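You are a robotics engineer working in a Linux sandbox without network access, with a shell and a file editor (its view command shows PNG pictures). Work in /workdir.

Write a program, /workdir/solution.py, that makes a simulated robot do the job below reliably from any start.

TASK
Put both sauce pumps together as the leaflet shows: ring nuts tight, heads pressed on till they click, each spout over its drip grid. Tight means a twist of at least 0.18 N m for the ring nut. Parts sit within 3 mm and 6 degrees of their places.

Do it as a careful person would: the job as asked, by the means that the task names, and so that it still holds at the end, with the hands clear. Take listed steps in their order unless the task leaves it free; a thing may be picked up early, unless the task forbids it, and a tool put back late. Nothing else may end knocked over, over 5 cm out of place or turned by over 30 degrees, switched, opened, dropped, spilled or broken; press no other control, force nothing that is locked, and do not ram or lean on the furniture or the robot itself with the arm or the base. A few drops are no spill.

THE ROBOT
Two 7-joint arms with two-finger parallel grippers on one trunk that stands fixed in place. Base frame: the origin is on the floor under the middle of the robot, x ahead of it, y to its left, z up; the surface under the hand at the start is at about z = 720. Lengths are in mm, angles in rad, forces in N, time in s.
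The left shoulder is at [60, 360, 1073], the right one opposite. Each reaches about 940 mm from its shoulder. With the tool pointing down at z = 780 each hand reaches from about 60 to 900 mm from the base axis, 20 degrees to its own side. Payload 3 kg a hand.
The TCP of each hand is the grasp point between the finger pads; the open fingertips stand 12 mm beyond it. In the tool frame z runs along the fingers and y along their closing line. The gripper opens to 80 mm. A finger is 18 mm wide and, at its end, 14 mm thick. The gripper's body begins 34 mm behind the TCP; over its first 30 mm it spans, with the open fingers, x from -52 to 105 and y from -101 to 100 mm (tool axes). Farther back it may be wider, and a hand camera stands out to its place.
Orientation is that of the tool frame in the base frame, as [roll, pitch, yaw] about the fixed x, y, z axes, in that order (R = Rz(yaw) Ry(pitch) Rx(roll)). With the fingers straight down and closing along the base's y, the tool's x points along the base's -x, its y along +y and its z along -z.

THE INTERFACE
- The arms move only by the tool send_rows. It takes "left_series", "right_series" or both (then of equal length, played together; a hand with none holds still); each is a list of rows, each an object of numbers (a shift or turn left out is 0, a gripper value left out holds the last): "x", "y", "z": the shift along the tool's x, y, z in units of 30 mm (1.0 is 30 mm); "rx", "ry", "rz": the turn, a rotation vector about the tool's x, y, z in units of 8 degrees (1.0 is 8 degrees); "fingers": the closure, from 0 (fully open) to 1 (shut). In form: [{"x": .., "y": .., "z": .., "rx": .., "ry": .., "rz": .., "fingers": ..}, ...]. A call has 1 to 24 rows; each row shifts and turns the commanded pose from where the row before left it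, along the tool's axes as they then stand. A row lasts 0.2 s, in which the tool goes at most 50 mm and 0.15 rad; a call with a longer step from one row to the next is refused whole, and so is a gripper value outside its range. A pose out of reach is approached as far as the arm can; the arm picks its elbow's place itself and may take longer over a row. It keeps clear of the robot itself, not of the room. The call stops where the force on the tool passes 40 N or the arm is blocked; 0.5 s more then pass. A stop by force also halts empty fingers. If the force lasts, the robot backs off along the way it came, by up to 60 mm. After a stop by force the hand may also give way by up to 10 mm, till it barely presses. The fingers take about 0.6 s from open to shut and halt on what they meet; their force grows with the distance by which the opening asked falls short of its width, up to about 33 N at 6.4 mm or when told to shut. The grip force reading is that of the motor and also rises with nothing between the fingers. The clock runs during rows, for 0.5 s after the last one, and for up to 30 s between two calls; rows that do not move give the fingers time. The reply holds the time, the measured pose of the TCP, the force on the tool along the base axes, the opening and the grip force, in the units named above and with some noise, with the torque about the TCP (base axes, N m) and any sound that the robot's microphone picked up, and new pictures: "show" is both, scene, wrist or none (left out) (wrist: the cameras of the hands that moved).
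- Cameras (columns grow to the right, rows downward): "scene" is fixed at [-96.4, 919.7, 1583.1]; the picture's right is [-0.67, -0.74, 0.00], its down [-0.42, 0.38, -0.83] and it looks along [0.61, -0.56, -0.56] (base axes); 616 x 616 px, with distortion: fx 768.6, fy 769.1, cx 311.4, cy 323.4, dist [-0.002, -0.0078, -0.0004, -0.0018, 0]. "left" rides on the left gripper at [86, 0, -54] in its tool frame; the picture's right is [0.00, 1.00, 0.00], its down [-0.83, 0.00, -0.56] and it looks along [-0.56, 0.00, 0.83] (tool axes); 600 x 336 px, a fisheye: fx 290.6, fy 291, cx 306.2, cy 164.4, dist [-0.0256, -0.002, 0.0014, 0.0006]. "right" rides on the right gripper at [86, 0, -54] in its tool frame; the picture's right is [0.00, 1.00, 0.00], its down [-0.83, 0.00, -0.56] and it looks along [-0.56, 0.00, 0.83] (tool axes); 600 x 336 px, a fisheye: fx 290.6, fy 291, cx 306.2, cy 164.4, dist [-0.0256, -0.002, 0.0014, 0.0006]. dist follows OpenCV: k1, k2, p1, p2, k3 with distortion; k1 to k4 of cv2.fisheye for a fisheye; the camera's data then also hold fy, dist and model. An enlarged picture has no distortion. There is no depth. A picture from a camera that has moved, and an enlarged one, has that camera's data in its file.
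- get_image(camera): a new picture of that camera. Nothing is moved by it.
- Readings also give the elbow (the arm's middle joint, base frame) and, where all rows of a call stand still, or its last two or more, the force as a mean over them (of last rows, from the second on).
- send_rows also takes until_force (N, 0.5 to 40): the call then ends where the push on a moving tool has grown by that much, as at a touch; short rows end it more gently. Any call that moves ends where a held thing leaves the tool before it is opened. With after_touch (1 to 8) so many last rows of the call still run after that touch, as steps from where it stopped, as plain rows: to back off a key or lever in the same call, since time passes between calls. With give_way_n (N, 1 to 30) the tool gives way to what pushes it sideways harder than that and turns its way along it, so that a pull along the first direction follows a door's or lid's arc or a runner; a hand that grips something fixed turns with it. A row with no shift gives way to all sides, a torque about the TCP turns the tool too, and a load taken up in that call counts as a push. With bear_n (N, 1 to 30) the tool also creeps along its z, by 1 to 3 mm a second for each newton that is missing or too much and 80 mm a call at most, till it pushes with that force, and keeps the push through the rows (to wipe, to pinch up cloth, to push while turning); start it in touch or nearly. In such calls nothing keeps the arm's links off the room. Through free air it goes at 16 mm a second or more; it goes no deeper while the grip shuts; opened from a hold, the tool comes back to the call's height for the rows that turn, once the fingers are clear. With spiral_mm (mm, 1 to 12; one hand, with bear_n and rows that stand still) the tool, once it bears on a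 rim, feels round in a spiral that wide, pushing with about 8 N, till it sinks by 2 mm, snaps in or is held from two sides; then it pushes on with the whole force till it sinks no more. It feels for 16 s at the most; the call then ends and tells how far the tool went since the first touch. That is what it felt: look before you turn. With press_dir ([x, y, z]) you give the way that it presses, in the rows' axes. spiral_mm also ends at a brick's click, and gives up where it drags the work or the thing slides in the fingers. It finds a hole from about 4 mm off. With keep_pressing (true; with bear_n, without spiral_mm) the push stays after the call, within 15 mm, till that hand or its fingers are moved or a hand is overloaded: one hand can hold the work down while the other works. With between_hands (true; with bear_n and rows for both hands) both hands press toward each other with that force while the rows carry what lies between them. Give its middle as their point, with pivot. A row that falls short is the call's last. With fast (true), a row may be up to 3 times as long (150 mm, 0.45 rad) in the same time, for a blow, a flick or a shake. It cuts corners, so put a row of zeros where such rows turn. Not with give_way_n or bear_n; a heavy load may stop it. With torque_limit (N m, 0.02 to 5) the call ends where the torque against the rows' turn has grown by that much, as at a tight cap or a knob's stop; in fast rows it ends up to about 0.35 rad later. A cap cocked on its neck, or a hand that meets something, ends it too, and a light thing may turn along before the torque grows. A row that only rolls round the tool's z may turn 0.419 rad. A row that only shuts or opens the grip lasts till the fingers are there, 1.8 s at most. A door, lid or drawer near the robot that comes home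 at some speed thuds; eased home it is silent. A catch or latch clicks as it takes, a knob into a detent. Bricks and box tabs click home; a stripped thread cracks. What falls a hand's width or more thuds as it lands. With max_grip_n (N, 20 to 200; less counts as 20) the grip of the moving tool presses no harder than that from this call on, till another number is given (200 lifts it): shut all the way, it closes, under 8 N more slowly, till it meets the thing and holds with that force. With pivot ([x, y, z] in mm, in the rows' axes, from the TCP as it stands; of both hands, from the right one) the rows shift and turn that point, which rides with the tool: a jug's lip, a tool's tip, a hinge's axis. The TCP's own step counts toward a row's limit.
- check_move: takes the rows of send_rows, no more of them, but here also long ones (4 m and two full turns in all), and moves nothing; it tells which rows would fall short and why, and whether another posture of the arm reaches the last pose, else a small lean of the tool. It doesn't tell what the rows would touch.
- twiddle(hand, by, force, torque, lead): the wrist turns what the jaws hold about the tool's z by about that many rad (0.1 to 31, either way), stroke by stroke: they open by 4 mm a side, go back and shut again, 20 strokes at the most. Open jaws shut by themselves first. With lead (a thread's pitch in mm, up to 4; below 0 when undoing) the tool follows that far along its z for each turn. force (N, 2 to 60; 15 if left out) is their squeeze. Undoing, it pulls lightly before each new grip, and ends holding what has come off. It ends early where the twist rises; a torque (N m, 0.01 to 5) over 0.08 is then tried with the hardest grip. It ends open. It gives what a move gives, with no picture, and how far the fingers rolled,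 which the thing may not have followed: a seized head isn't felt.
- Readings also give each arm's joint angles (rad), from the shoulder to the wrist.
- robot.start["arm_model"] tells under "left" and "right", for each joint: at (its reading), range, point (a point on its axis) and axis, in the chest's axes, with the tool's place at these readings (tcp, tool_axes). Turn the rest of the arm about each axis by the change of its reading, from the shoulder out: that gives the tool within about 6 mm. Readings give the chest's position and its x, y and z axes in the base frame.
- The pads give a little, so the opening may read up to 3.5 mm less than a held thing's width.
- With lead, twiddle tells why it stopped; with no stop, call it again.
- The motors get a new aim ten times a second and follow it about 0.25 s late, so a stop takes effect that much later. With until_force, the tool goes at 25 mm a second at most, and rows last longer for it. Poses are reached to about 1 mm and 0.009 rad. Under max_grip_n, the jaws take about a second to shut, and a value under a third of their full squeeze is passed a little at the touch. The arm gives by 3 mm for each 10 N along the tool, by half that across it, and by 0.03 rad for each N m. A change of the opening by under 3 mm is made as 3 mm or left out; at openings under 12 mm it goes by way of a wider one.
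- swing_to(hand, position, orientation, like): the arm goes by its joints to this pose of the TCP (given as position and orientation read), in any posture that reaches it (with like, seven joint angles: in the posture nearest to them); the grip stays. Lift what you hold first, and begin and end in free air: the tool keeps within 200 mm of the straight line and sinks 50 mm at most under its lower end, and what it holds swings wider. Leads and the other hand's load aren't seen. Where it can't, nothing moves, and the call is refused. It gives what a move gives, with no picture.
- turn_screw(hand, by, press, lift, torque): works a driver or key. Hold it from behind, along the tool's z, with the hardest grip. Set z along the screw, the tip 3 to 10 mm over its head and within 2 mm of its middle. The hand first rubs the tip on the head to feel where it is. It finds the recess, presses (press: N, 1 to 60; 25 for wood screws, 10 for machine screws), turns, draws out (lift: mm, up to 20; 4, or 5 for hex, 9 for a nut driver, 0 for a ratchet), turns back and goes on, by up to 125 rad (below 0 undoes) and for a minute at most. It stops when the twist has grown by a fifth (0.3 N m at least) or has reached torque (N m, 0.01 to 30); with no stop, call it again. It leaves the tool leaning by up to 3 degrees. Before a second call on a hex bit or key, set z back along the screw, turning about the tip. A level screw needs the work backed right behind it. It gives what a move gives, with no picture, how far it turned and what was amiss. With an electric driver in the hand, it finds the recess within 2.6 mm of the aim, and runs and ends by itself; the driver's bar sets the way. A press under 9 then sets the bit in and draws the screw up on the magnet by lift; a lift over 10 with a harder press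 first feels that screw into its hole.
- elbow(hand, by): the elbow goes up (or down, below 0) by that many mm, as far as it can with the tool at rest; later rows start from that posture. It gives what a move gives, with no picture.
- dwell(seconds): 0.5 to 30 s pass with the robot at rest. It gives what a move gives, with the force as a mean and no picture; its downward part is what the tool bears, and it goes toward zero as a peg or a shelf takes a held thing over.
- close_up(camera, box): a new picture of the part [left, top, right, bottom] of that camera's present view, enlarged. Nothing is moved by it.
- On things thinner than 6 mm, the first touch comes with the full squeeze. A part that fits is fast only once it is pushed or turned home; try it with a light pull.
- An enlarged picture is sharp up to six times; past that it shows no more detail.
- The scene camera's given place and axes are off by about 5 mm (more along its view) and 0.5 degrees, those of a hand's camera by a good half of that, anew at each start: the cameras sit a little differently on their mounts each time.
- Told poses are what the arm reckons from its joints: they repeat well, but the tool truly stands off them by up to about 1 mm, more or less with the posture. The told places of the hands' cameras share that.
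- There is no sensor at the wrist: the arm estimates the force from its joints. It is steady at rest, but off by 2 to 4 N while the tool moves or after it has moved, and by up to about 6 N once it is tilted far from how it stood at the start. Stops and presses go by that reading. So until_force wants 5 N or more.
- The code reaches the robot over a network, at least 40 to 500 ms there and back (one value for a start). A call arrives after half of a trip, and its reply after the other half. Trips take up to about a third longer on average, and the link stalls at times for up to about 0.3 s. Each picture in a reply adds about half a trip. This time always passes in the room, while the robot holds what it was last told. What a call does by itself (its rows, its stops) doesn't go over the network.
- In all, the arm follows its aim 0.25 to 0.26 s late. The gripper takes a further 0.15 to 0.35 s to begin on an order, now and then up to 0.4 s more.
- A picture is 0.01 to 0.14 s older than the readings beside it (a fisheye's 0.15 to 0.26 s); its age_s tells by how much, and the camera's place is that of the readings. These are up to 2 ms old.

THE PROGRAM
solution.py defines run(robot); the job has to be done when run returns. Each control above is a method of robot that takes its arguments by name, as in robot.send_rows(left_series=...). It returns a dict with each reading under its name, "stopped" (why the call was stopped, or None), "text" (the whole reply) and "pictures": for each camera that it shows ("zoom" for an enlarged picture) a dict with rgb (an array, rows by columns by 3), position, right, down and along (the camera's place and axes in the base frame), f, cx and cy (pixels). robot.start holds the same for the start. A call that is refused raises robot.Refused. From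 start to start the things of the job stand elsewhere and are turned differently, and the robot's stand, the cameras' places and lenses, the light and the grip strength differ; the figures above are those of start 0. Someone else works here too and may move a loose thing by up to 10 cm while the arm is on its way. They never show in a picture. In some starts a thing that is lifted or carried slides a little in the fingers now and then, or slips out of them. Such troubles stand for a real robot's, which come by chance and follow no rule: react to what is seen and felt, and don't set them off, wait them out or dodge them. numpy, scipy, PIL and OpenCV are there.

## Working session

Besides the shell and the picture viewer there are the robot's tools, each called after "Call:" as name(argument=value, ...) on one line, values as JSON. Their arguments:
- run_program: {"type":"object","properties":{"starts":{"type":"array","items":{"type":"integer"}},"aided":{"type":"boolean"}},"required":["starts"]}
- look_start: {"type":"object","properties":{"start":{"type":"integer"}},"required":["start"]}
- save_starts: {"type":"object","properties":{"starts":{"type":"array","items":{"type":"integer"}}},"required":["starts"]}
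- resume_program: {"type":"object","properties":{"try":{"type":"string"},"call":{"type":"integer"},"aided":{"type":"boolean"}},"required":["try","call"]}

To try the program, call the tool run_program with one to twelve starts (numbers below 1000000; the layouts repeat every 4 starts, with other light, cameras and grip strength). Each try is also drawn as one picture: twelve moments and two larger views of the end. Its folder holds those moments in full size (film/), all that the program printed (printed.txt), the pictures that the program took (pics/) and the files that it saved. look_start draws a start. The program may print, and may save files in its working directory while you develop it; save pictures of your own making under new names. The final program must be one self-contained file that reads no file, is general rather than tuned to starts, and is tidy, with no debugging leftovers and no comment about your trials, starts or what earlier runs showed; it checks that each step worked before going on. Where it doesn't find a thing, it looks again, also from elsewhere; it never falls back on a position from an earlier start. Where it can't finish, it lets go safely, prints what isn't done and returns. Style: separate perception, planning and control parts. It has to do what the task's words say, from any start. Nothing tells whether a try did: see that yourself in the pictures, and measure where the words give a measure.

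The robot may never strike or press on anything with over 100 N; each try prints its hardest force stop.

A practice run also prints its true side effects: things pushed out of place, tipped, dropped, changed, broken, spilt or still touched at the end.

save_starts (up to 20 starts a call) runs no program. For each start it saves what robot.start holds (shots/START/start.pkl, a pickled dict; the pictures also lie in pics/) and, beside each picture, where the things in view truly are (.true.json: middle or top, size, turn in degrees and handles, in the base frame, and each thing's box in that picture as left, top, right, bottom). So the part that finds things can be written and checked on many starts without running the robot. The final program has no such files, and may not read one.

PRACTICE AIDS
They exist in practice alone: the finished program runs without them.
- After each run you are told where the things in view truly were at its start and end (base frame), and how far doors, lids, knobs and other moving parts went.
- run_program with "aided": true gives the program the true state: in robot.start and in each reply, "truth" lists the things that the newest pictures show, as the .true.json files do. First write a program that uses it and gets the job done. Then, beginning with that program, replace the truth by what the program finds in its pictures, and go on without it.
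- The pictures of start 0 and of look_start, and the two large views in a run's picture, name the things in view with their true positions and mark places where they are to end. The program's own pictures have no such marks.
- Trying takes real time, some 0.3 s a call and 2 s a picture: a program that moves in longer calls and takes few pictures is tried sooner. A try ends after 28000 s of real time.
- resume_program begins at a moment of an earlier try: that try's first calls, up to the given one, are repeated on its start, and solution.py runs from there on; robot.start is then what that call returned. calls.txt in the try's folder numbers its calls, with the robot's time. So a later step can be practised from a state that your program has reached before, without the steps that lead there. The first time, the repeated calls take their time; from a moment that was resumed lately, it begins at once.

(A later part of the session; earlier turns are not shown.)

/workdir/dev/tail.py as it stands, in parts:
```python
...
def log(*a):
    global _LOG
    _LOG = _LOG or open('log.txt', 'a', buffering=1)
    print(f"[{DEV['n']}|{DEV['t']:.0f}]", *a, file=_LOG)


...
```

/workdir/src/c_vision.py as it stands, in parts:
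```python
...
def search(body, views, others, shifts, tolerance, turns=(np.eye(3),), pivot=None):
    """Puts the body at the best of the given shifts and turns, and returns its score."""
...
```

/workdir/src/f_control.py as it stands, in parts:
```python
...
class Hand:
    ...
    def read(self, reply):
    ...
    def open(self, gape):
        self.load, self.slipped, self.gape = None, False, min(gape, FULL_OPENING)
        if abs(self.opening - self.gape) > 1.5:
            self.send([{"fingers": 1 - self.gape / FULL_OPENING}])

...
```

```bash
cd /workdir; cat src/f_control.py src/g_bench.py
```

```text
# ======================================================================================
# CONTROL 1: one hand
# ======================================================================================

ROWS_PER_CALL, SHIFT_UNIT, TURN_UNIT = 24, 30.0, math.radians(8)
TOUCH_FORCE, FULL_GRIP, SQUEEZE = 7.0, 200, 4.5


class Setback(Exception):
    """Something has not gone as planned, and the step has to be taken up anew."""


class Slip(Setback):
    """The load has left the fingers."""


class Refusal(Setback):
    """The robot has refused a call."""


def row_between(start, end):
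    step = start.inverse() @ end
    values = np.r_[step.p / SHIFT_UNIT, rotation_vector(step.R) / TURN_UNIT]
    return dict(zip(("x", "y", "z", "rx", "ry", "rz"), values.tolist()))


class Hand:
    """An arm with its gripper, its camera and the part that it holds (load, at hold in the tool's frame).

    pose is where the tool is read to be, aim where it is reckoned to have been sent; gape is how far the
    fingers were last opened, grip how far apart they were when they last shut."""

    def __init__(self, robot, side):
        self.robot, self.side, self.arm = robot, side, Arm(robot.start, side)
        self.load, self.hold, self.slipped, self.parked, self.clicked = None, None, False, False, False
        self.read(robot.start)
        self.aim, self.gape, self.grip = self.pose, FULL_OPENING, 0.0
        picture = robot.start["pictures"][side]
        told = self.pose.inverse() @ camera_pose(picture)
        self.lens, self.mount = Pose(LENS, told.R), Pose(told.p - LENS)
        self.focal, self.centre = picture["f"], np.array([picture["cx"], picture["cy"]])
        self.frame = np.array(np.shape(picture["rgb"])[1::-1])

    def read(self, reply):
        names = "position", "orientation", "grip_width", "contact_force", "moment"
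        position, orientation, self.opening, force, moment = (reply[f"{self.side}_{name}"] for name in names)
        self.pose = Pose(position, Rotation.from_euler("xyz", orientation).as_matrix())
        self.force, self.moment = np.array(force), np.array(moment)
        self.clicked |= any(sound in reply["text"].partition("heard")[2] for sound in ("snap", "click"))
        if self.load:
            self.load.pose = self.pose @ self.hold

    def order(self, control, **arguments):
        """Calls one of the robot's motions and returns why it was stopped, if it was."""
        try:
            reply = control(**arguments)
        except self.robot.Refused as refusal:
            raise Refusal(f"the {self.side} arm refused a move: {refusal}") from refusal
        self.read(reply)
        if self.load and not self.slipped and (self.opening < self.grip - 2 or "left the tool" in reply["text"]):
            self.aim, self.slipped = self.pose, True
            raise Slip(f"the {self.load.kind.name} slipped out of the fingers")
        return reply["stopped"]

    def send(self, rows, **options):
        return self.order(self.robot.send_rows, **{self.side + "_series": rows}, **options)

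    def follow(self, poses, **options):
        """Takes the tool through the poses, a row for each."""
        for first in range(0, len(poses), ROWS_PER_CALL):
            leg = [self.aim] + poses[first:first + ROWS_PER_CALL]
            stopped = self.send([row_between(start, end) for start, end in zip(leg, leg[1:])], **options)
            drifted = stopped or options or self.pose.distance(leg[-1]) > 3
            self.aim = self.pose if drifted else leg[-1].towards(self.pose, 0.35)
            if stopped:
                return stopped
        return None

    def glide(self, goals, step=30.0, **options):
        """Goes straight from pose to pose, by up to that many millimetres a row."""
        poses = []
        for start, end in zip([self.aim] + goals, goals):
            count = math.ceil(max(start.distance(end) / step, start.angle(end) / 6.5, 1))
            poses += [start.towards(end, (row + 1) / count) for row in range(count)]
        return self.follow(poses, **options)

    def move(self, *goals):
        """Goes straight from pose to pose through free air."""
        if self.glide(list(goals), 36):
            raise Setback(f"the {self.side} hand met something on its way")

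    def trim(self, goal, tolerance=0.6):
        """Goes to a pose and corrects what the arm's friction leaves over, unless the tool bears on something."""
        free = self.force
        for _ in range(3):
            off = self.pose.distance(goal) > tolerance or self.pose.angle(goal) > 0.6 * tolerance
            if off and np.linalg.norm(self.force - free) < TOUCH_FORCE:
                self.move(goal)
        if self.pose.distance(goal) > 4 or self.pose.angle(goal) > 3:
            raise Setback(f"the {self.side} hand does not get where it is sent")

    def feel(self, goal, step=2.0, force=TOUCH_FORCE):
        """Creeps towards a pose and returns whether it touched something."""
        return bool(self.glide([goal], step, until_force=force))

    def press(self, force, rows=1, **options):
        """Bears straight down with that force."""
        self.send([{}] * rows, bear_n=force, press_dir=(-self.pose.R[2]).tolist(), **options)
        self.aim = self.pose

    def orbit(self, start, end, centre, pace, **options):
        """Goes from one pose to another round the upright through centre, by so many degrees a row."""
        turn = wrap(end.yaw - start.yaw)
        shares = np.linspace(0, 1, math.ceil(abs(turn) / pace - 0.01) + 1)[1:]
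        return self.follow([start.turned(about("z", share * turn), centre) for share in shares], **options)

    def swing(self, goal, splits=2):
        """Goes by the joints to a pose, in the arm's best posture; in halves, if they find no way there at once."""
        self.parked, like = False, np.radians(self.arm.joints(goal.p, goal.R)).tolist()
        try:
            stopped = self.order(self.robot.swing_to, hand=self.side, position=goal.p.tolist(), like=like,
                                 orientation=Rotation.from_matrix(goal.R).as_euler("xyz").tolist())
        except Refusal:
            if not splits:
                return self.move(goal)
            self.swing(self.arm.halfway(self.pose, goal), splits - 1)
            return self.swing(goal, splits - 1)
        self.aim = self.pose if stopped else goal
        if stopped:
            raise Setback(f"the {self.side} hand met something on its way")

    def settle(self):
        for _ in range(4):
            before = self.pose
            self.send([{}])
            if self.pose.distance(before) < 0.25:
                return

    def open(self, gape):
        self.load, self.slipped, self.gape = None, False, min(gape, FULL_OPENING)
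        if abs(self.opening - self.gape) > 1.5:
            self.send([{"fingers": 1 - self.gape / FULL_OPENING}])

    def shut(self, width, force=None):
        """Grips something of that width: with a given force, or else by shutting just enough to hold it."""
        least = 0 if force else width - SQUEEZE
        self.send([{"fingers": 1 - least / FULL_OPENING}], max_grip_n=force or FULL_GRIP)
        self.grip = self.opening
        if abs(self.grip - width) > SQUEEZE - 1.3:
            raise Setback(f"the {self.side} fingers shut to {self.grip:.0f} mm on a part of {width:.0f} mm")

    def carry(self, part):
        """Takes note of where the part lies in the hand."""
        self.load, self.hold = part, self.pose.inverse() @ part.pose

    def holding(self, pose):
        """The tool's pose that has the load at this pose."""
        return pose @ self.hold.inverse()

    def outline(self):
        """Points on the hand and its load, in the tool's frame."""
        points = [finger_shape(round(self.opening)).skin(10.0), PALM.skin(20.0)]
        return np.vstack(points + ([self.hold.apply(self.load.shape.skin(8.0))] if self.load else []))

    def photograph(self, points=None):
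        """An enlarged view of the points, or of the whole middle of the camera's picture."""
        self.settle()
        middle, half = self.frame / 2, self.frame[1] / 2
        if points is not None:
            local = (self.pose @ self.mount @ self.lens).local(points)
            angles = np.arctan2(np.linalg.norm(local[:, :2], axis=1), local[:, 2])
            pixels = np.clip(self.centre + self.focal * angles[:, None] * unit(local[:, :2]), 0, self.frame)
            half = min(max(np.ptp(pixels, axis=0).max() / 2 + 8, self.frame[0] / 12), half)
            middle = np.clip((pixels.min(0) + pixels.max(0)) / 2, half, self.frame - half)
        reply = self.robot.close_up(camera=self.side, box=[int(edge) for edge in (*(middle - half), *(middle + half))])
        return View(reply["pictures"]["zoom"], self.pose, self.opening, self.mount)


# ======================================================================================
# CONTROL 2: looking at, taking and bringing things
# ======================================================================================

REST_PLACE = np.array([430.0, 450.0, 1060.0])
SURVEY = {"right": [((740, -100, 730), 400, 0, -10), ((770, 90, 750), 400, 30, 12), ((740, -60, 730), 400, -25, 5)],
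          "left": [((730, 30, 740), 400, -20, 0), ((780, 190, 770), 350, 35, 18), ((760, 190, 750), 380, 0, -14),
                   ((780, 220, 770), 350, -45, 8), ((750, 470, 730), 400, 0, -10), ((750, 470, 730), 400, 28, 8)]}
SURVEY_TURNS = (0, 30, -30, 15, -15)


class Bench:
    """Both hands at work on the scene. origin is where the last part was picked up, target the tool's pose
    for the work in hand."""

    def __init__(self, robot):
        self.hands, self.scene = [Hand(robot, "right"), Hand(robot, "left")], Scene()
        self.origin = self.target = None

    def go(self, hand, goal):
        """Takes a hand to a pose, over whatever stands between."""
        if self.scene.ground is None:
            return hand.swing(goal)
        trip, hand.parked = (hand.arm, Relief(self.scene, hand.load), hand.pose, goal, hand.outline()), False
        way = plan_carry(*trip) if hand.load else []
        note("carry", len(way), np.array([hand.load and (pose @ hand.hold).p[2] - self.scene.height for pose in way[::3]]).round()) if hand.load else 0  #dev
        if way:
            return hand.move(*way)
        way = plan_way(*trip)
        if way:
            if hand.pose.distance(way[0]) > 3:
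                hand.move(way[0])
            hand.swing(way[1])
        if hand.pose.distance(goal) > 3 or not way:
            hand.move(goal)

    def park(self, hand):
        if not hand.parked:
            self.go(hand, Pose(REST_PLACE * [1, hand.arm.sign, 1], tool_rotation(0, 0)))
            hand.parked = True

    def travel(self, hand, goal):
        """Takes a hand to a pose with the other one out of the way."""
        self.park(self.hands[hand is self.hands[0]])
        self.go(hand, goal)

    def look_at(self, hand, point, like=None, **wishes):
        """Brings a hand to where its camera sees the point."""
        like = hand.pose.R if like is None else like
        pose = plan_look(hand.arm, point, Relief(self.scene, hand.load), like, **wishes)
        if pose is None:
            raise Setback(f"the {hand.side} camera has no way to look at a part")
        self.travel(hand, pose)

    def look_round(self, hand, turn):
        """Views of the hand's share of the bench, from a series of poses turned by so many degrees."""
        views = []
        for point, span, yaw, tilt in SURVEY[hand.side]:
            attitude = tool_rotation(yaw + turn, tilt)
            self.travel(hand, Pose(point - attitude @ (LENS + span * hand.lens.axis), attitude))
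            views.append(hand.photograph())
        return views

    def survey(self):
        """Looks the bench over with both cameras till everything is found, and returns the last views."""
        for turn in SURVEY_TURNS:
            views = []
            for hand in self.hands:
                own = self.look_round(hand, turn)
                if not turn:
                    align_on_fingers(own, hand.opening)
                views += own
            self.scene.discover(views, [(hand.mount, Pose(hand.mount.p)) for hand in self.hands])
            note("survey", [kind.name for kind, _ in self.scene.missing()], self.scene.height, views)  #dev
            if not self.scene.missing():
                break
        return views

    def seek(self, turn):
        """Looks for what is missing: from several sides where it was last seen, then all over the bench.

        Doubtful sightings count only once there is nowhere else to look."""
        scene, views, found = self.scene, [], []
        near, scene.last_seen = scene.last_seen, None
        while near is not None and scene.missing() and len(views) < 4:
            hand = min(self.hands, key=lambda hand: np.linalg.norm(near - hand.arm.shoulder) + 60 * hand.parked)
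            self.look_at(hand, near, span=340, avoid=[unit(near - view.camera.p) for view in views])
            views.append(hand.photograph())
            if len(views) > 1:
                found = scene.recover(views, near[:2] - 130, near[:2] + 130)
        if scene.missing():
            views, (low, high) = [view for hand in self.hands for view in self.look_round(hand, turn)], scene.area
            scene.admit(found + scene.recover(views, low - [0, 100], high + [40, 100]))

    def confirm(self, part, view, reach):
        """Corrects a standing part's pose from a view, if it is within reach of where it is thought to be."""
        before = part.pose  #dev
        score = find_standing(part, view, self.scene, reach)
        note("confirm", part, view, self.scene.bodies(), before, score)  #dev
        if score < part.kind.sure - 0.1:
            self.scene.forget(part)
            raise Setback(f"the {part.kind.name} is not where it was")

    def take(self, transfer):
        """Picks a part up."""
        hand, part = transfer.hand, transfer.part
        self.target = part.pose @ transfer.grasp
        self.look_at(hand, part.middle, self.target.R, span=240)
        self.confirm(part, hand.photograph(), 5)
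        hand.open(transfer.width + 2 * FINGER_PLAY)
        rise = depth_of_grasp(part, part.pose @ transfer.grasp) + 20
        self.travel(hand, (part.pose @ transfer.grasp).raised(rise))
        self.confirm(part, hand.photograph(part.outline()), 3)
        grasp = part.pose @ transfer.grasp
        hand.trim(grasp.raised(rise - 10), 1.0)
        try:
            if hand.feel(grasp, 4.0):
                raise Setback(f"the fingers met something beside the {part.kind.name}")
            hand.trim(grasp, 0.8)
            hand.shut(transfer.width)
        except Setback:
            self.scene.forget(part)
            raise
        hand.carry(part)
        hand.hold, self.origin = hand.hold.shifted([0, -hand.hold.p[1], 0]), part.pose
        hand.move(hand.pose.raised(30))

    def check_load(self, hand, view, reach):
        """Corrects where the load lies in the hand, if the view shows enough of it."""
        part = hand.load
        if view.exposure(part, self.scene.bodies()) > 0.3:
            before = part.pose  #dev
            score = find_in_hand(part, view, self.scene.bodies(part), reach)  #dev
            find_in_hand(part, view, self.scene.bodies(part), reach)  #final
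            note("in hand", part, view, self.scene.bodies(), before, score)  #dev
            hand.carry(part)

    def let_go(self, hand, part):
        """Opens the fingers a little and draws them up clear of the part."""
        hand.open(hand.gape)
        hand.move(hand.pose.raised(max(depth_of_grasp(part, hand.pose), 10) + 25))

    def set_down(self, hand, spot):
        """Stands the load on a spot."""
        part, self.target = hand.load, hand.holding(spot)
        self.travel(hand, hand.holding(spot.raised(25)))
        self.check_load(hand, hand.photograph(part.outline()), 9)
        hand.trim(hand.holding(spot.raised(6)), 0.7)
        hand.feel(hand.holding(spot.raised(-4)), 1.0)
        self.let_go(hand, part)
        part.pose = spot
        self.confirm(part, hand.photograph(part.outline()), 5)

    def fetch(self, kind, goal):
        """Takes up a part of that kind in a way that suits the goal, and returns that transfer."""
        for _ in range(8):
            routes = {part: plan_move(self.hands, self.scene, part, goal) for part in self.scene.loose(kind)}
            if not routes:
                raise Setback(f"no {kind.name} is to be seen")
            part, route = min(routes.items(), key=lambda item: route_cost(item[1]))
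            note("route", route)  #dev
            if not np.isfinite(route_cost(route)):
                self.scene.forget(part)
                break
            self.take(route[0])
            if len(route) == 1:
                return route[0]
            self.set_down(route[0].hand, route[0].goal)
        raise Setback(f"there is no way to bring the {kind.name} to its place")

    def free_hands(self):
        """Draws the hands up out of the work and puts back what they hold."""
        for hand in self.hands:
            if hand.slipped:
                self.scene.forget(hand.load)
            if hand.slipped or not hand.load:
                hand.open(hand.gape)
            rise = min(Relief(self.scene, hand.load).top + 10 - hand.pose.apply(hand.outline())[:, 2].min(), 100)
            if rise > 0:
                hand.move(hand.arm.within_reach(hand.pose.raised(rise)))
            if hand.load:
                self.set_down(hand, plan_put_back(hand, self.scene, self.origin))
```

```bash
cd /workdir; cat src/h_job.py
```

```text
# ======================================================================================
# CONTROL 3: fitting a part
# ======================================================================================

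CLUTCH_GRIP, TIGHT_TORQUE, STOP_TORQUE = 20, 0.25, 0.38
LEAST_TURN, TEST_TURN, MOST_STROKES = 800, 24, 26


class Fitting:
    """One step of the leaflet on one pump, from fetching the part to checking its place."""

    def __init__(self, bench, pump, step):
        self.bench, self.scene, self.pump, self.step = bench, bench.scene, pump, step
        self.guide, self.fast, self.turned = pump.parts[step.guide], False, 0
        self.hand = self.part = self.transfer = self.spin = self.landing = None

    def carry_out(self):
        if self.step.name in self.pump.parts:
            self.take_hold_again()
        elif not self.bring():
            return self.check()
        self.fasten()
        self.bench.let_go(self.hand, self.part)
        self.check()

    def bring(self):
        """Brings the part to its stop, and returns whether it is still held; it may have fallen the last of the way."""
        self.fetch()
        try:
            self.line_up()
            self.insert()
        except Slip:
            if np.linalg.norm((self.part.pose.p - self.place(0, self.guide).p)[:2]) > 15:
                raise
            self.hand.open(self.hand.gape)
            self.part.pose = self.place(self.step.stop, self.guide)
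        held, self.hand.load, self.landing = self.hand.load is not None, None, self.part.pose @ self.transfer.grasp
        self.part.pose = self.place(self.step.rest, self.guide)
        self.part.seat = self.pump.seat(self.step, self.step.rest)
        self.pump.parts[self.step.name] = self.part
        return held

    def place(self, height, base):
        return self.pump.pose(self.step, height, base) @ self.spin

    def over(self, height):
        """The tool's pose that has the load on its way in, at that height."""
        return self.hand.holding(self.place(height, self.guide))

    def fetch(self):
        passed = [self.guide] if self.step.guide == "plunger" else []
        goal = Goal(self.pump.pose(self.step, self.step.stop, self.guide), passed)
        self.transfer = self.bench.fetch(self.step.kinds[self.pump.tint], goal)
        self.hand, self.part = self.transfer.hand, self.transfer.part
        self.spin = goal.pose.inverse() @ self.transfer.goal
        self.bench.target, self.fast, self.turned = self.transfer.goal @ self.transfer.grasp, not self.step.fastened, 0

    def see_guide(self, views, reach):
        """Corrects the guide's place from views, and returns whether they show it."""
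        pose, score = refit(self.guide, views, self.scene, reach)
        note("guide", Part(self.guide.kind, pose), views[-1], self.scene.bodies(self.guide), self.guide.pose, score)  #dev
        if score > GOOD_MATCH:
            self.scene.put(self.guide, pose.at_height(self.guide.pose.p[2]))
        return score > GOOD_MATCH

    def line_up(self):
        """Brings the part over its way in, seeing both in the same pictures from ever nearer."""
        hand, mouth, seen, views = self.hand, self.step.mouth, False, []
        self.bench.travel(hand, self.over(mouth + 70))
        for gap in (70, 38, 8):
            hand.trim(self.over(mouth + gap), 1.2 if gap < 70 else 3)
            both = np.vstack([self.part.outline(), self.guide.outline(self.guide.shape.height - 30)])
            view = hand.photograph(None if gap == 70 or self.guide is self.scene.station else both)
            self.bench.check_load(hand, view, 9 if gap == 70 else 6)
            view.screens.append(Body(self.part.shape, self.part.pose))
            views.append(view)
            seen |= self.see_guide(views[-2:], 2 if seen else 6)
            if gap < 70 and not seen:
                self.scene.forget(self.scene.station)
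                raise Setback(f"the {self.guide.kind.name} does not show where it should")
            self.check_room()
        hand.trim(self.over(mouth + 3))

    def check_room(self):
        """Makes sure that the hand can still take the part to its stop, if that has slid in the fingers."""
        slide, passed = self.hand.hold @ self.transfer.grasp, [self.guide] * (self.step.guide == "plunger")
        if slide.distance(Pose()) > 3 or slide.angle(Pose()) > 4:
            if hand_cost(self.hand, self.over(self.step.stop), Relief(self.scene, self.part, *passed)) == np.inf:
                raise Setback(f"the {self.part.kind.name} has slid too far in the fingers")

    def lower(self):
        """Lowers the part, slowly where it may touch, and returns whether it got to its stop."""
        hand, step = self.hand, self.step
        legs = [(step.mouth - 6, 1.0), (step.stop + 5, 3.0)] if step.mouth - step.stop > 12 else []
        legs.append((step.stop - 5 * step.lands, 1.0))
        touched = any(hand.feel(self.over(height), pace)
                      for height, pace in legs if self.over(height).p[2] < hand.pose.p[2])
        if not touched and hand.pose.p[2] > self.over(step.stop + 1).p[2]:
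            touched = hand.feel(self.over(step.stop), 1.0)
        short = hand.pose.p[2] - self.over(step.stop).p[2]
        note("lowered", step.name, touched, "short %.1f" % short, hand.force)  #dev
        return short < (3.5 if step.lands else 2.2)

    def insert(self):
        """Takes the part down to its stop, feeling round for the way in if it catches."""
        if not self.lower():
            self.hand.press(8, spiral_mm=3)
            self.scene.put(self.guide, self.guide.pose.shifted((self.hand.pose.p - self.over(0).p) * [1, 1, 0]))
            if not self.lower():
                raise Setback(f"the {self.part.kind.name} does not go to its place")

    def take_hold_again(self):
        """Grips the part once more as it was gripped when it landed."""
        self.hand.open(self.transfer.width + 2 * FINGER_PLAY)
        self.bench.travel(self.hand, self.landing.raised(50))
        self.hand.trim(self.landing.raised(35))
        if self.hand.feel(self.landing.raised(-2), 3.0):
            raise Setback(f"the fingers met something beside the {self.part.kind.name}")

    def fasten(self):
        if self.step.fastened:
            self.hand.shut(self.transfer.width, FULL_GRIP)
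        if self.part.kind is NUT:
            self.screw_down()
        elif self.part.kind in HEADS.values():
            self.press_on()

    def screw_down(self):
        """Turns the nut down with a light grip, which slips before the thread is strained.

        Once the nut seems tight, slow turns with the full grip have to bear that out."""
        hand, centre, start, signs = self.hand, self.part.pose.p, self.landing, 0
        hand.press(5, rows=3)
        for stroke in range(MOST_STROKES):
            new_signs = self.twist(centre, TEST_TURN, 1) if signs else self.twist(centre, NUT.stroke, 6)
            signs = signs + new_signs if new_signs and self.turned > LEAST_TURN else 0
            self.fast = signs >= 4
            if self.fast:
                return
            hand.orbit(start.turned(about("z", wrap(hand.pose.yaw - start.yaw)), centre), start, centre, 6)
            if not stroke:
                start = self.deepest(start)
            hand.trim(start, 0.9)
            hand.shut(self.transfer.width, FULL_GRIP if signs else CLUTCH_GRIP)
        raise Setback("the ring nut does not come tight")

    def deepest(self, pose):
        """The pose, lowered till the open hand's palm nearly touches the plunger's stem."""
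        self.hand.feel(pose.raised(-6), 0.5)
        note("deepest", self.hand.pose.p[2] - self.scene.height, pose.p[2] - self.scene.height)  #dev
        return pose.at_height(self.hand.pose.p[2] + 0.4)

    def twist(self, centre, turn, pace):
        """Turns the nut on and lets it go. Returns 2 if its torque stopped the hand, 1 if that was high, else 0."""
        hand, start = self.hand, self.hand.aim
        stopped = hand.orbit(start, start.turned(about("z", -turn), centre), centre, pace, torque_limit=STOP_TORQUE)
        self.turned, torque = self.turned + turn, hand.moment[2]
        hand.open(hand.gape)
        note("twist", turn, "%.2f - %.2f" % (torque, hand.moment[2]))  #dev
        return 2 if stopped else int(torque - hand.moment[2] > TIGHT_TORQUE)

    def press_on(self):
        """Turns the spout to the front and presses the head ever harder, till it clicks; else it is taken off again."""
        hand, error = self.hand, wrap(self.place(0, self.guide).yaw - self.part.pose.yaw)
        if abs(error) > 2:
            hand.move(hand.pose.turned(about("z", error), self.part.pose.p))
        hand.clicked = self.fast
        for force in (12, 18, 24, 30, 30):
            if not hand.clicked:
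                hand.press(force, rows=5)
        if not hand.clicked:
            hand.glide([hand.pose.raised(-10)], 0.5)
        note("clicked", hand.clicked, hand.pose.p[2] - self.landing.p[2])  #dev
        hand.press(3, rows=3)
        self.fast = hand.clicked or hand.feel(hand.pose.raised(25), 1.0, force=25)
        if not self.fast:
            self.undo()
            hand.load = self.part
            raise Setback("the head does not click")

    def undo(self):
        """Takes note that the part is not fitted after all."""
        del self.pump.parts[self.step.name]
        self.part.seat = None

    def review(self, view):
        """Whether a view shows the part, and whether at its place, measured from the datum in the same picture."""
        part, known = self.part, self.pump.parts[self.step.datum]
        datum = Part(known.kind, known.pose)
        datum.seat, (datum.pose, score) = known.seat, refit(known, [view], self.scene, 6)
        note("datum", datum, view, self.scene.bodies(known), known.pose, score)  #dev
        if known is self.scene.station and score > 0.75:
            self.scene.put(known, datum.pose.at_height(known.pose.p[2]))
        if part.kind in (BALL, SPRING):
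            seen = score > GOOD_MATCH and (holds_ball if part.kind is BALL else holds_spring)(datum, view)
            return seen, seen
        place = self.place(self.step.rest, datum if score > GOOD_MATCH else known)
        score = find_near(part, place, view, self.scene.bodies())
        note("review", part, view, self.scene.bodies(), place, score)  #dev
        return score > GOOD_MATCH, score > FIRM_MATCH and sits_at(part, place, view)

    def check(self):
        """Looks at the part, from several sides if need be. If it is amiss, the step is set up to be done again."""
        hand, part, datum, sights, found = self.hand, self.part, self.pump.parts[self.step.datum], [], None
        inside = part.kind in (BALL, SPRING)
        for span in (190, 150, 240):
            if inside:
                self.bench.look_at(hand, datum.pose.apply(80 * UP), slant=10 * (part.kind is SPRING), span=span - 40)
            else:
                self.bench.look_at(hand, part.middle, slant=45, span=span + 50 * (datum.kind is STATION), avoid=sights)
            shown = datum.outline(80) if inside else np.vstack([part.outline(), datum.outline(datum.shape.height - 30)])
            view = hand.photograph(None if datum.kind is STATION else shown)
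            seen, right = self.review(view)
            found, part.pose = part.pose if seen else found, self.place(self.step.rest, self.guide)
            if right and self.fast:
                return
            sights.append(unit(part.middle - view.camera.p))
        part.pose = found or part.pose
        if not found or not self.step.fastened:
            self.undo()
        if not found:
            self.scene.forget(part)
        raise Setback(f"the {part.kind.name} is not seen at its place")


# ======================================================================================
# THE JOB
# ======================================================================================

ATTEMPTS = 8


class Job:
    """The leaflet's steps in their order, each on both pumps."""

    def __init__(self, robot):
        self.bench, self.pumps = Bench(robot), []

    def find_pumps(self):
        views, scene = self.bench.survey(), self.bench.scene
        if scene.station is None:
            raise Setback("the sauce station is nowhere to be seen")
        self.pumps = [Pump(scene.station, side, scene.label_tint(views, side)) for side in (1, -1)]

    def persist(self, fitting):
        """Carries a step out, taking it up anew after each setback, and returns whether it is done."""
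        self.bench.scene.mishaps = []
        for attempt in range(ATTEMPTS):
            try:
                if attempt:
                    self.bench.free_hands()
                    self.bench.seek(SURVEY_TURNS[(attempt - 1) % len(SURVEY_TURNS)])
                fitting.carry_out()
                return True
            except Setback as setback:
                note("SETBACK", setback)  #dev
                if self.bench.target and not isinstance(setback, Slip):
                    self.bench.scene.mishaps.append(self.bench.target)
                print(f"{fitting.step.name} of the {fitting.pump.tint} pump: {setback}")
        self.bench.free_hands()
        return False

    def work(self):
        """Takes each pump as far as it will go."""
        if not self.pumps:  #dev
            self.find_pumps()  #dev
        self.find_pumps()  #final
        for step, pump in itertools.product(LEAFLET, self.pumps):
            checkpoint(self) if pump.to_do[:1] == [step] else 0  #dev
            if pump.to_do[:1] == [step] and self.persist(Fitting(self.bench, pump, step)):
                pump.to_do.remove(step)
        checkpoint(self)  #dev

    def withdraw(self):
        """Lets go of everything and takes the hands clear."""
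        if any(pump.to_do for pump in self.pumps):
            self.bench.free_hands()
        for hand in self.bench.hands:
            self.bench.park(hand)

    def report(self):
        left = [f"{step.name} of the {pump.tint} pump" for pump in self.pumps for step in pump.to_do]
        if left or not self.pumps:
            return "Not done: " + (", ".join(left) or "everything") + "."
        return "Both pumps are put together."


def run(robot):
    job = Job(robot)
    for phase in (job.work, job.withdraw):
        try:
            phase()
        except Setback as setback:
            print(f"Stopped: {setback}.")
    print(job.report())
```

```bash
cd /workdir/dev; cat build.py; echo ------; cat tail.py; echo ------; cat xd.py; echo ------; cat env.py; echo -----; cat t7.py; echo ----; cat ed.py s.sh
```

```text
import glob,sys,re
# build.py | build.py final | build.py + extra.py | build.py RUN CALL [extra.py]
src=''.join(open(f).read() for f in sorted(glob.glob('/workdir/src/[a-y]_*.py')))
a=sys.argv[1:]
if a[:1]==['final']:
    src=''.join(l for l in src.splitlines(True) if not l.rstrip().endswith('#dev')).replace('  #final','')
else:
    src=''.join(l for l in src.splitlines(True) if not l.rstrip().endswith('#final'))
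    res=None; extra=open(a[-1]).read() if a and a[-1].endswith('.py') else ''
    if a and a[0]!='+':
        res=glob.glob(f'/workdir/runs/{a[0]}*/job{int(a[1]):04d}.pkl')[0]
    src+=open('/workdir/dev/tail.py').read()+extra+f'\nRESUME={res!r}\nRESUME_CODE={"experiment(job)" if "def experiment" in extra else None!r}\n'
open('/workdir/solution.py','w').write(src); compile(src,'s','exec'); print(len(src.splitlines()),'lines')
------


# ---------------- development harness ----------------
import os, pickle, time, traceback, copyreg, sys
np.set_printoptions(precision=2, suppress=True, linewidth=200)
DEV = dict(n=0, t=0.0, pic=0, base=0)
_KINDS = {k.name: k for k in [STATION] + [k for k, _ in INVENTORY]}
_LOG = None


def log(*a):
    global _LOG
    _LOG = _LOG or open('log.txt', 'a', buffering=1)
    print(f"[{DEV['n']}|{DEV['t']:.0f}]", *a, file=_LOG)


def _draw(view, body, others, before):
    im = view.rgb[..., ::-1].copy()
    for pose, col in ((body.pose, (0, 255, 0)),):
        b = Body(body.shape, pose)
        P, T, w = view.edges(b, [o for o in others if o is not body], 7 / view.scale(b.middle))
        for u in view.project(P):
            cv2.circle(im, (int(u[0] * 16), int(u[1] * 16)), 12, col, -1, cv2.LINE_AA, 4)
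    return im


def note(what, *a):
    if what == 'route':
        for T in a[0]:
            p, q = T.part.pose @ T.grasp, T.goal @ T.grasp
            log('  route', T.part.kind.name, T.hand.side, 'cost %.1f tilt %.0f yaw %.0f->%.0f' % (T.cost, np.degrees(np.arcsin(-T.grasp.R[2, 0])), wrap(p.yaw + 180), wrap(q.yaw + 180)), 'to', T.goal.p.round())
    elif what == 'survey':
        log('* survey', *a[:2])
        with open(f"survey{DEV['n']:04d}.pkl", 'wb') as f:
            _Pick(f).dump([v.raw for v in a[2]])
    elif len(a) >= 5 and isinstance(a[1], View):
        body, view, others, before, score = a[:5]
        DEV['pic'] += 1
        name = f"o{DEV['n']:04d}_{DEV['pic'] % 10}"
        cv2.imwrite(name + '.jpg', _draw(view, body, others, before), [1, 92])
        d = body.pose.p - before.p
        r = np.degrees(rotation_vector(body.pose.R @ before.R.T))
        log(f'* {what} {body.kind.name} {score:.2f} at', body.pose.p.round(1), 'moved', d.round(1), 'turned', r.round(1), 'lean %.1f' % body.pose.lean, name, *a[5:])
        with open(name + '.pkl', 'wb') as f:
            _Pick(f).dump(dict(body=body, before=before, others=list(others), view=_slim(view)))
    else:
        log('*', what, *a)


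def _slim(view):
    c = view.tool @ view.lens
    return dict(picture=dict(jpg=cv2.imencode('.png', view.rgb)[1] if False else None, position=c.p, right=c.R[:, 0], down=c.R[:, 1], along=c.R[:, 2], f=view.focal, cx=view.centre[0], cy=view.centre[1]),
                file=getattr(view, 'file', None), tool=view.tool, opening=view.screens[0].shape.solids[0].high[1] * -2, mount=view.mount)


_view_init = View.__init__


def _init(self, picture, *a):
    _view_init(self, picture, *a)
    self.file = picture.get('file')
    self.raw = ({k: v for k, v in picture.items() if k != 'rgb'}, a[0], a[1], 'left' if a[0].p[1] > -999 and a[2] is DEV.get('left_mount') else id(a[2]))


View.__init__ = _init


_photograph = Hand.photograph


def _photo(self, *a):
    view = _photograph(self, *a)
    with open(f"v{DEV['n']:04d}.pkl", 'wb') as f:
        _Pick(f).dump(_slim(view))
    return view


Hand.photograph = _photo


class _Pick(pickle.Pickler):
    def persistent_id(self, o):
        if isinstance(o, Kind): return ('kind', o.name)
        if isinstance(o, Step): return ('step', LEAFLET.index(o))
        if isinstance(o, Spy): return ('robot', 0)
        if isinstance(o, Shape):
            for k in _KINDS.values():
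                if k.shape is o: return ('shape', k.name)
        if isinstance(o, type) and globals().get(o.__name__) is o and o.__module__ == Pose.__module__: return ('class', o.__name__)
        return None


class _Unpick(pickle.Unpickler):
    def persistent_load(self, i):
        return {'step': lambda: LEAFLET[i[1]], 'kind': lambda: _KINDS[i[1]], 'shape': lambda: _KINDS[i[1]].shape, 'robot': lambda: DEV.get('robot'), 'class': lambda: globals()[i[1]]}[i[0]]()


def checkpoint(job, tag=''):
    with open(f"job{DEV['n']:04d}.pkl", 'wb') as f:
        _Pick(f).dump(job)
    log('==== checkpoint', 18 - sum(len(p.to_do) for p in job.pumps), tag, 'call', DEV['n'], 'real %.0f cpu %.0f' % (time.time() - DEV['t0'], time.process_time()))


class Spy:
    def __init__(self, robot):
        self.r, self.start, self.Refused = robot, robot.start, robot.Refused

    def __getattr__(self, name):
        def call(**k):
            try:
                r = getattr(self.r, name)(**k)
            except self.r.Refused as e:
                log('REFUSED', name, e); raise
            DEV['n'] += 1
            DEV['t'] = r.get('time', DEV['t'])
            for key, pic in (r.get('pictures') or {}).items():
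                pic['file'] = os.path.abspath(f"p{DEV['n']:04d}_{key}.jpg")
                cv2.imwrite(pic['file'], np.asarray(pic['rgb'])[..., ::-1], [1, 97])
            h = k.get('hand') or ('left' if 'left_series' in k else 'right' if 'right_series' in k else None)
            if h:
                rows = k.get(h + '_series', [])
                opts = {a: b for a, b in k.items() if a not in ('hand', 'position', 'orientation', 'like', h + '_series')}
                if rows and 'fingers' in rows[-1]: opts['fingers'] = round(rows[-1]['fingers'], 2)
                extra = ' | '.join(l for l in r['text'].split('\n') if l and not l.startswith(('time', 'left_', 'right_', 'chest', 'stopped', 'hardest')) and 'joints allow' not in l)
                if rows != [{}] or extra or r['stopped']:
                    log(name[:5], h[0], len(rows), opts or '', np.array(r[h + '_position']), 'F', np.array(r[h + '_contact_force']), 'M', np.array(r[h + '_moment']), 'w', r[h + '_grip_width'],
                        'STOP:' + r['stopped'] if r['stopped'] else '', extra, np.array(r[h + '_joint angles']).round(1) if name == 'swing_to' or len(rows) > 8 and not opts else '')
            return r
        return call


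_run = run


def run(robot):
    DEV['t0'] = time.time()
    spy = DEV['robot'] = Spy(robot)
    try:
        if RESUME:
            with open(RESUME, 'rb') as f:
                job = _Unpick(f).load()
            DEV['n'] = int(RESUME[-8:-4])
            if hasattr(job, 'done'):
                for k, p in enumerate(job.pumps): p.to_do = LEAFLET[(job.done + 1 - k) // 2:]
                for h in job.bench.hands: h.slipped = False
                for p in job.bench.scene.bodies(): p.pose.R = Rotation.from_matrix(p.pose.R).as_matrix()
                del job.done
            exec(RESUME_CODE or 'job.work()', globals(), dict(job=job))
        else:
            _run(spy)
    except Exception:
        log(traceback.format_exc()); print(traceback.format_exc()[-600:])
    log('END real %.0f cpu %.0f' % (time.time() - DEV['t0'], time.process_time()))
    print('\n' * 1200)
------

_move, _dropped, _rng = Hand.move, set(), None
def _dropping(self, *goals):
    global _rng
    _rng = _rng or np.random.default_rng(int(abs(sum(DEV['robot'].start['left_position'])) * 10))
    part = self.load
    if part and len(goals) > 6 and DEV.get('task') not in _dropped:
        _dropped.add(DEV.get('task'))
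        if _rng.random() < (0.8 if part.kind is SPRING else 0.3 if part.kind.lying or part.kind is BALL else 0.15):
            k = int(_rng.integers(2, max(len(goals) * 0.6, 3)))
            _move(self, *goals[:k])
            if part.kind.lying and _rng.random() < 0.85:
                pivot = part.middle
                _move(self, self.aim.turned(rotation(self.aim.R[:, 1] * math.radians(_rng.choice([-1, 1]) * (50 if part.kind is COLLAR else 28))), pivot))
            log('* DROP', part.kind.name, part.pose.p.round(), 'lean %.0f' % part.pose.lean)
            self.send([{"fingers": max(1 - (self.grip + 25) / 80, 0)}])
            self.slipped = True
            raise Slip('dropped on purpose')
    return _move(self, *goals)
Hand.move = _dropping
_persist = Job.persist
def _p(self, fitting):
    DEV['task'] = id(fitting.step), fitting.pump.side
    return _persist(self, fitting)
Job.persist = _p
------
import glob,pickle,json,time,sys
for _f in sorted(glob.glob('/workdir/src/[a-y]_*.py')): exec(compile(open(_f).read(),_f,'exec'))
from mont import montage
np.set_printoptions(precision=2,suppress=True,linewidth=170)
def draw(view,bodies,others=(),scale=1,color=(0,255,0)):
    im=cv2.resize(view.rgb[...,::-1].copy(),None,fx=scale,fy=scale,interpolation=cv2.INTER_CUBIC)
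    for b in bodies:
        P,T,w=view.edges(b,others,5/view.scale(b.middle))
        for u in view.project(P):
            u=(u+.5)*scale-.5; cv2.circle(im,(int(u[0]*16),int(u[1]*16)),10,color,-1,cv2.LINE_AA,4)
    return im
def truth(s): return json.load(open(glob.glob(f'/workdir/shots/{s}/pics/*scene*.true.json')[0]))['things']
def survey_views(s):
    mounts={'left':Pose(),'right':Pose()}; V=[]
    for n in (4,8,11,15,18,21,25,28,31):
        d=pickle.load(open(f'/workdir/runs/010_start{s}/v{n:03d}.pkl','rb')); h=d['cam']; st=d['state']
        tp=Pose(st[h+'_position'],Rotation.from_euler('xyz',st[h+'_orientation']).as_matrix())
        s0=pickle.load(open(f'/workdir/shots/{s}/start.pkl','rb')); lens=Pose(s0[h+'_position'],Rotation.from_euler('xyz',s0[h+'_orientation']).as_matrix()).local(s0['pictures'][h]['position'])
        tp=tp.shifted(d['pic']['position']-tp.apply(lens)); V.append(View(d['pic'],tp,80,mounts[h]))
    return V,mounts

KINDS={k.name:k for k in [STATION]+[k for k,_ in INVENTORY]}

def layout(i):
    P,g=pickle.load(open(f'/workdir/dev/lay{i}.pkl','rb')); sc=Scene(); P=[Part(KINDS[n],Pose(p,R)) for n,p,R in P]; sc.station,sc.parts,sc.ground=P[0],P[1:],g; return sc

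exec(open('/workdir/dev/tail.py').read().split('def checkpoint')[0].replace('isinstance(o, Spy)','False'))
def note(*a): pass
def case(run,name):
    d=_Unpick(open(glob.glob(f'/workdir/runs/{run}*/{name}*.pkl')[0],'rb')).load(); v=d['view']; pic=v['picture']; pic['rgb']=cv2.imread(v['file'])[...,::-1].copy()
    d['view']=View(pic,v['tool'],v['opening'],v['mount']); return d
def job_at(run,n): return _Unpick(open(glob.glob(f'/workdir/runs/{run}*/job{n:04d}.pkl')[0],'rb')).load()
def survey_of(run,k=0):
    raw=_Unpick(open(sorted(glob.glob(f'/workdir/runs/{run}*/survey*.pkl'))[k],'rb')).load(); mounts={}; V=[]
    for pic,tool,opening,mid in raw:
        pic=dict(pic); pic['rgb']=cv2.imread(pic['file'])[...,::-1].copy(); V.append(View(pic,tool,opening,mounts.setdefault(mid,Pose())))
    return V,list(mounts.values())
def errors(scene,lay):
    out=[]
    for t in truth(lay):
        c=np.array(t['centre'])[:2]; P=[p for p in [scene.station]+scene.parts if p.kind.name.split()[-1]==t['name'].split()[-1] and 'head' not in p.kind.name]
        if P:
            e=min((p.pose.p[:2]-c for p in P),key=np.linalg.norm); out.append((t['name'],e))
    return out
def full_views(run,calls,job):
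    """views of whole-frame pictures rebuilt from the saved camera data"""
    d=glob.glob(f'/workdir/runs/{run}*')[0]; V=[]
    for n,side in calls:
        if os.path.exists(f'{d}/v{n:04d}.pkl'):
            v=_Unpick(open(f'{d}/v{n:04d}.pkl','rb')).load(); pic=v['picture']; pic['rgb']=cv2.imread(v['file'])[...,::-1].copy(); V.append(View(pic,v['tool'],v['opening'],v['mount'])); continue
        hand=job.bench.hands[side=='l']
        k=sorted(glob.glob(d+'/p*_zoom.jpg')).index(f'{d}/p{n:04d}_zoom.jpg'); pic=json.load(open(sorted(glob.glob(d+'/pics/*_zoom.json'),key=lambda f:int(os.path.basename(f).split('_')[0]))[k])); pic['rgb']=cv2.imread(f'{d}/p{n:04d}_zoom.jpg')[...,::-1].copy()
        raw=[r for r in _Unpick(open(sorted(glob.glob(d+'/survey*.pkl'))[0],'rb')).load()][0 if side=='r' else -1]
        rel=raw[1].R.T@camera_pose(raw[0]).R; cam=camera_pose(pic); R=cam.R@rel.T
        told=raw[1].local(raw[0]['position'])
        V.append(View(pic,Pose(cam.p-R@told,R),60,hand.mount))
    return V
-----
from env import *
class H:
    def __init__(s,st,side): s.arm=Arm(st,side); s.side=side
for L in [int(a) for a in sys.argv[1:]]:
    sc=layout(L); st=pickle.load(open(f'/workdir/shots/{L}/start.pkl','rb')); hands=[H(st,'right'),H(st,'left')]
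    pumps=[Pump(sc.station,1,'red'),Pump(sc.station,-1,'yellow')]
    for step in LEAFLET:
        for pump in pumps:
            kind=step.kinds[pump.tint]; guide=pump.parts[step.guide]; goal=pump.pose(step,step.stop,guide)
            for n in range(4):
                t=time.time()
                route=min([plan_move(hands,sc,p,Goal(goal,[guide] if step.guide=='plunger' else [])) for p in sc.loose(kind)],key=route_cost)
                T=route[0]; fin=len(route)==1
                a,b=T.part.pose@T.grasp,T.goal@T.grasp
                tilt=np.degrees(np.arcsin(-T.grasp.R[2,0]))
                if not(fin and T.cost<2 and n==0) or kind is NUT: print(L,T.part.kind.name[-6:],T.hand.side[0],'c%.1f/%.1f'%(T.cost,route_cost(route)),'tilt %.0f off %.0f'%(tilt,np.linalg.norm(T.grasp.p[:2])),'yaw %.0f %.0f'%(wrap(a.yaw+180),wrap(b.yaw+180)),'slack %.0f %.0f'%tuple(T.hand.arm.slack(q.p,q.R) for q in (a,b)),'' if fin else 'SPOT %s'%T.goal.p[:2].round(),'%.1fs'%(time.time()-t))
                T.part.pose=T.goal
                if fin: break
            p=T.part; p.pose=pump.pose(step,step.rest,guide); p.seat=pump.seat(step,step.rest); pump.parts[step.name]=p
----
def sub(f,a,b):
    f='/workdir/src/'+f.removesuffix('.py')+'.py'; s=open(f).read(); assert s.count(a)==1,(f,s.count(a),a); open(f,'w').write(s.replace(a,b))
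def cut(f,start,end,new):
    f='/workdir/src/'+f.removesuffix('.py')+'.py'; s=open(f).read(); i=s.index(start); j=s.index(end,i) if end else len(s); open(f,'w').write(s[:i]+new+s[j:])
#!/bin/bash
# s.sh run from to : condensed log
awk -F'[][|]' -v a=${2:-0} -v b=${3:-99999} '$2+0>=a && $2+0<=b' /workdir/runs/$1*/log.txt | sed -e 's/  */ /g' -e 's/\[ /[/g' -e 's/np.float64//g' -e 's/ moved / d/' -e 's/ turned / r/' | cut -c1-${W:-170}
```

```bash
cd /workdir; cat runs/031_start58/printed.txt | head -40; ls runs/031_start58 runs/031_start58/pics | head -30; ls runs/031_start58/pics | wc -l; cat runs/031_start61/printed.txt; du -sh runs; df -h /workdir | tail -1
```

```text
spring of the yellow pump: the spring slipped out of the fingers
ring nut of the red pump: the ring nut slipped out of the fingers
ring nut of the yellow pump: the ring nut does not go to its place
ring nut of the yellow pump: the ring nut does not go to its place
ring nut of the yellow pump: the ring nut does not go to its place
ring nut of the yellow pump: the ring nut is not where it was
ring nut of the yellow pump: the ring nut does not go to its place
ring nut of the yellow pump: the ring nut does not go to its place
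ring nut of the yellow pump: the ring nut does not go to its place
ring nut of the yellow pump: the ring nut does not go to its place
Not done: ring nut of the yellow pump, collar of the yellow pump, head of the yellow pump.
runs/031_start58:
calls.txt
film
film.png
pics
printed.txt
solution.py

runs/031_start58/pics:
000_left.json
000_left.png
000_right.json
000_right.png
000_scene.json
000_scene.png
006_zoom.json
006_zoom.png
009_zoom.json
009_zoom.png
013_zoom.json
013_zoom.png
019_zoom.json
019_zoom.png
024_zoom.json
024_zoom.png
027_zoom.json
027_zoom.png
031_zoom.json
031_zoom.png
036_zoom.json
350
lid of the red pump: the lid slipped out of the fingers
lid of the red pump: the lid is not where it was
barrel of the yellow pump: the barrel slipped out of the fingers
barrel of the yellow pump: there is no way to bring the barrel to its place
barrel of the yellow pump: there is no way to bring the barrel to its place
barrel of the yellow pump: there is no way to bring the barrel to its place
barrel of the yellow pump: there is no way to bring the barrel to its place
barrel of the yellow pump: no barrel is to be seen
barrel of the yellow pump: no barrel is to be seen
barrel of the yellow pump: no barrel is to be seen
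Not done: barrel of the yellow pump, ball of the yellow pump, spring of the yellow pump, plunger of the yellow pump, ring nut of the yellow pump, collar of the yellow pump, head of the yellow pump.
6.6G	runs
/dev/vda        252G  8.0G   74G  10% /
```

```bash
cd /workdir; cat > dev/slips.py <<'EOF'
import glob,re,collections
C=collections.Counter(); nrun=0
for f in sorted(glob.glob('/workdir/runs/0[23]*/log.txt')):
    L=open(f).read().splitlines()
    if any('* DROP' in l for l in L): continue
    nrun+=1
    for i,l in enumerate(L):
        m=re.search(r'SETBACK the (.*) slipped out',l)
        if not m: continue
        prev=[x for x in L[max(i-4,0):i] if 'send_' in x or 'swing' in x][-1:]
        pos=re.search(r'\[\s*([-\d.]+)\s+([-\d.]+)\s+([-\d.]+)\s*\] F',prev[0]) if prev else None
        nxt=[x for x in L[i+1:i+200] if '* confirm '+m.group(1) in x][:1]
        n=re.search(r'at \[(.*?)\].*lean ([\d.]+)',nxt[0]) if nxt else None
        print(f.split('/')[-2],m.group(1)[-8:],[round(float(v)) for v in pos.groups()] if pos else None,'->',n.group(1).split() if n else None,n.group(2) if n else '')
        C[m.group(1).split()[-1]]+=1
print(nrun,C)
EOF
python3 dev/slips.py; for f in runs/031*/printed.txt; do echo $f $(grep -c slipped $f); done; cat runs/031*/printed.txt | grep slipped | sed 's/.*: //' | sort | uniq -c
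```

```text
020_start24 lid [860, -34, 778] -> ['866.5', '-29.8', '723.'] 0.0
021_start25 ring nut [722, -31, 916] -> ['723.1', '-34.7', '722.9'] 0.0
021_start25 n collar [760, 58, 976] -> ['749.1', '56.9', '722.9'] 0.0
021_start29 spring [612, 23, 962] -> None 
023_start35 barrel [857, -142, 847] -> ['886.', '535.7', '722.7'] 0.0
027_start41 lid [596, 289, 777] -> ['596.7', '288.9', '723.3'] 0.0
027_start41 red head [617, 36, 773] -> ['604.2', '-16.1', '723.3'] 0.0
027_start44 n collar [665, 104, 784] -> ['715.1', '33.4', '723.1'] 0.0
027_start46 spring [600, -49, 816] -> ['778.9', '-138.4', '723.1'] 0.0
030_start47 lid [595, 43, 779] -> ['594.2', '42.5', '723.4'] 0.0
030_start47 barrel [693, 46, 848] -> ['693.5', '45.', '723.4'] 0.0
030_start50 spring [853, -28, 850] -> ['780.5', '-186.1', '723.'] 0.0
030_start51 low head [646, 347, 772] -> ['652.1', '404.8', '722.4'] 0.0
032_start58 barrel [888, -142, 850] -> ['890.1', '-142.', '723.'] 0.0
032_start61  plunger [816, 536, 821] -> ['817.8', '537.4', '722.9'] 0.0
032_start61  plunger [817, 537, 820] -> ['819.2', '537.2', '722.9'] 0.0
032_start61 ring nut [655, 76, 784] -> ['661.8', '61.5', '723.4'] 0.4
44 Counter({'lid': 3, 'spring': 3, 'barrel': 3, 'nut': 2, 'collar': 2, 'head': 2, 'plunger': 2})
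runs/031_start53/printed.txt 0
runs/031_start55/printed.txt 0
runs/031_start56/printed.txt 1
runs/031_start57/printed.txt 0
runs/031_start58/printed.txt 2
runs/031_start59/printed.txt 3
runs/031_start60/printed.txt 4
runs/031_start61/printed.txt 2
runs/031_start62/printed.txt 0
runs/031_start63/printed.txt 2
runs/031_start64/printed.txt 0
runs/031_start66/printed.txt 0
      1 the barrel slipped out of the fingers
      3 the drip grid slipped out of the fingers
      2 the lid slipped out of the fingers
      1 the ring nut slipped out of the fingers
      6 the spring slipped out of the fingers
      1 the yellow head slipped out of the fingers
```

```bash
cd /workdir; cp -r src src_v7; cat dev/mp.py; ls runs/031_start58/pics/*zoom.png | sed 's/.*\///' | sort -n | awk '$1+0>1080 && $1+0<1200' | tr '\n' ' '; python3 - <<'EOF'
import cv2,numpy as np
ims=[cv2.resize(cv2.imread(f'/workdir/runs/031_start58/pics/{n}_zoom.png'),(600,600)) for n in (1136,1155)]
cv2.imwrite('/workdir/dev/m.png',np.hstack(ims))
EOF
```

```text
import sys,glob,os,cv2,numpy as np
run,size,cols=sys.argv[1],int(sys.argv[2]),int(sys.argv[3])
F=sorted(glob.glob(f'/workdir/runs/{run}/pics/*_zoom.png'),key=lambda f:int(os.path.basename(f).split('_')[0]))
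idx=eval(sys.argv[4]); ims=[]
for i in idx:
    im=cv2.resize((255*(cv2.imread(F[i])/255)**0.7).astype(np.uint8),(size,size),interpolation=cv2.INTER_AREA); cv2.putText(im,f'{i%len(F)}:'+os.path.basename(F[i])[:-9],(3,14),0,0.45,(0,255,255)); ims.append(im)
while len(ims)%cols: ims.append(ims[0]*0)
cv2.imwrite('/workdir/dev/m.png',np.vstack([np.hstack(ims[i:i+cols]) for i in range(0,len(ims),cols)]))
1085_zoom.png 1093_zoom.png 1099_zoom.png 1103_zoom.png 1111_zoom.png 1114_zoom.png 1118_zoom.png 1130_zoom.png 1136_zoom.png 1141_zoom.png 1151_zoom.png 1155_zoom.png 1159_zoom.png 1174_zoom.png 
```

View /workdir/dev/m.png

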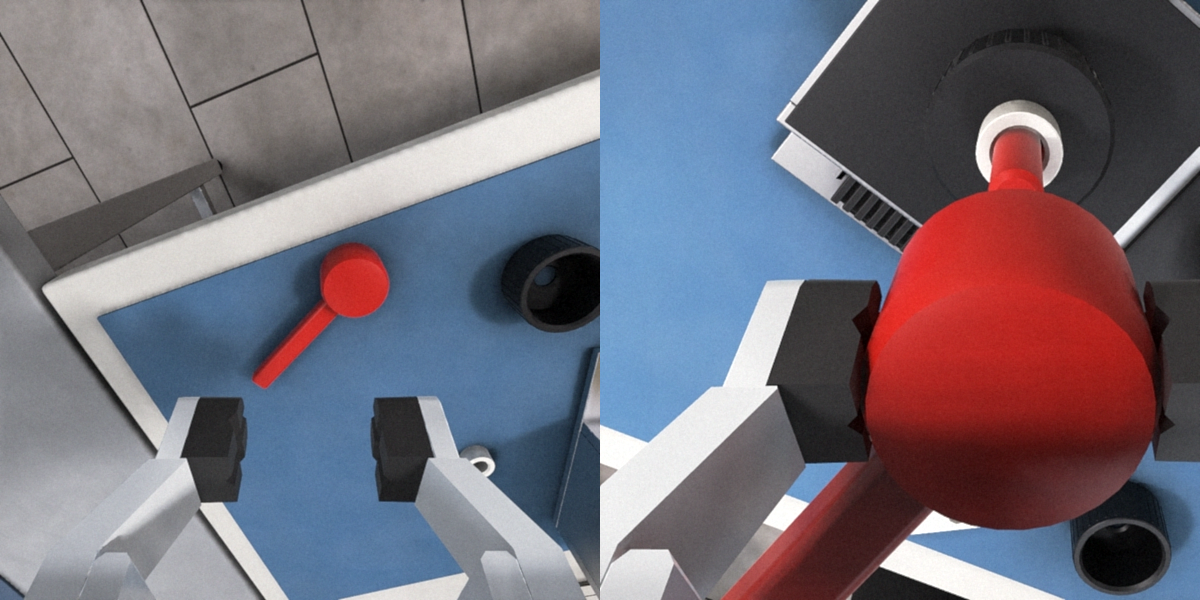

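```bash
cd /workdir; python3 dev/mp.py 031_start58 300 6 "range(105,141)"
```

```text
(no output)
```

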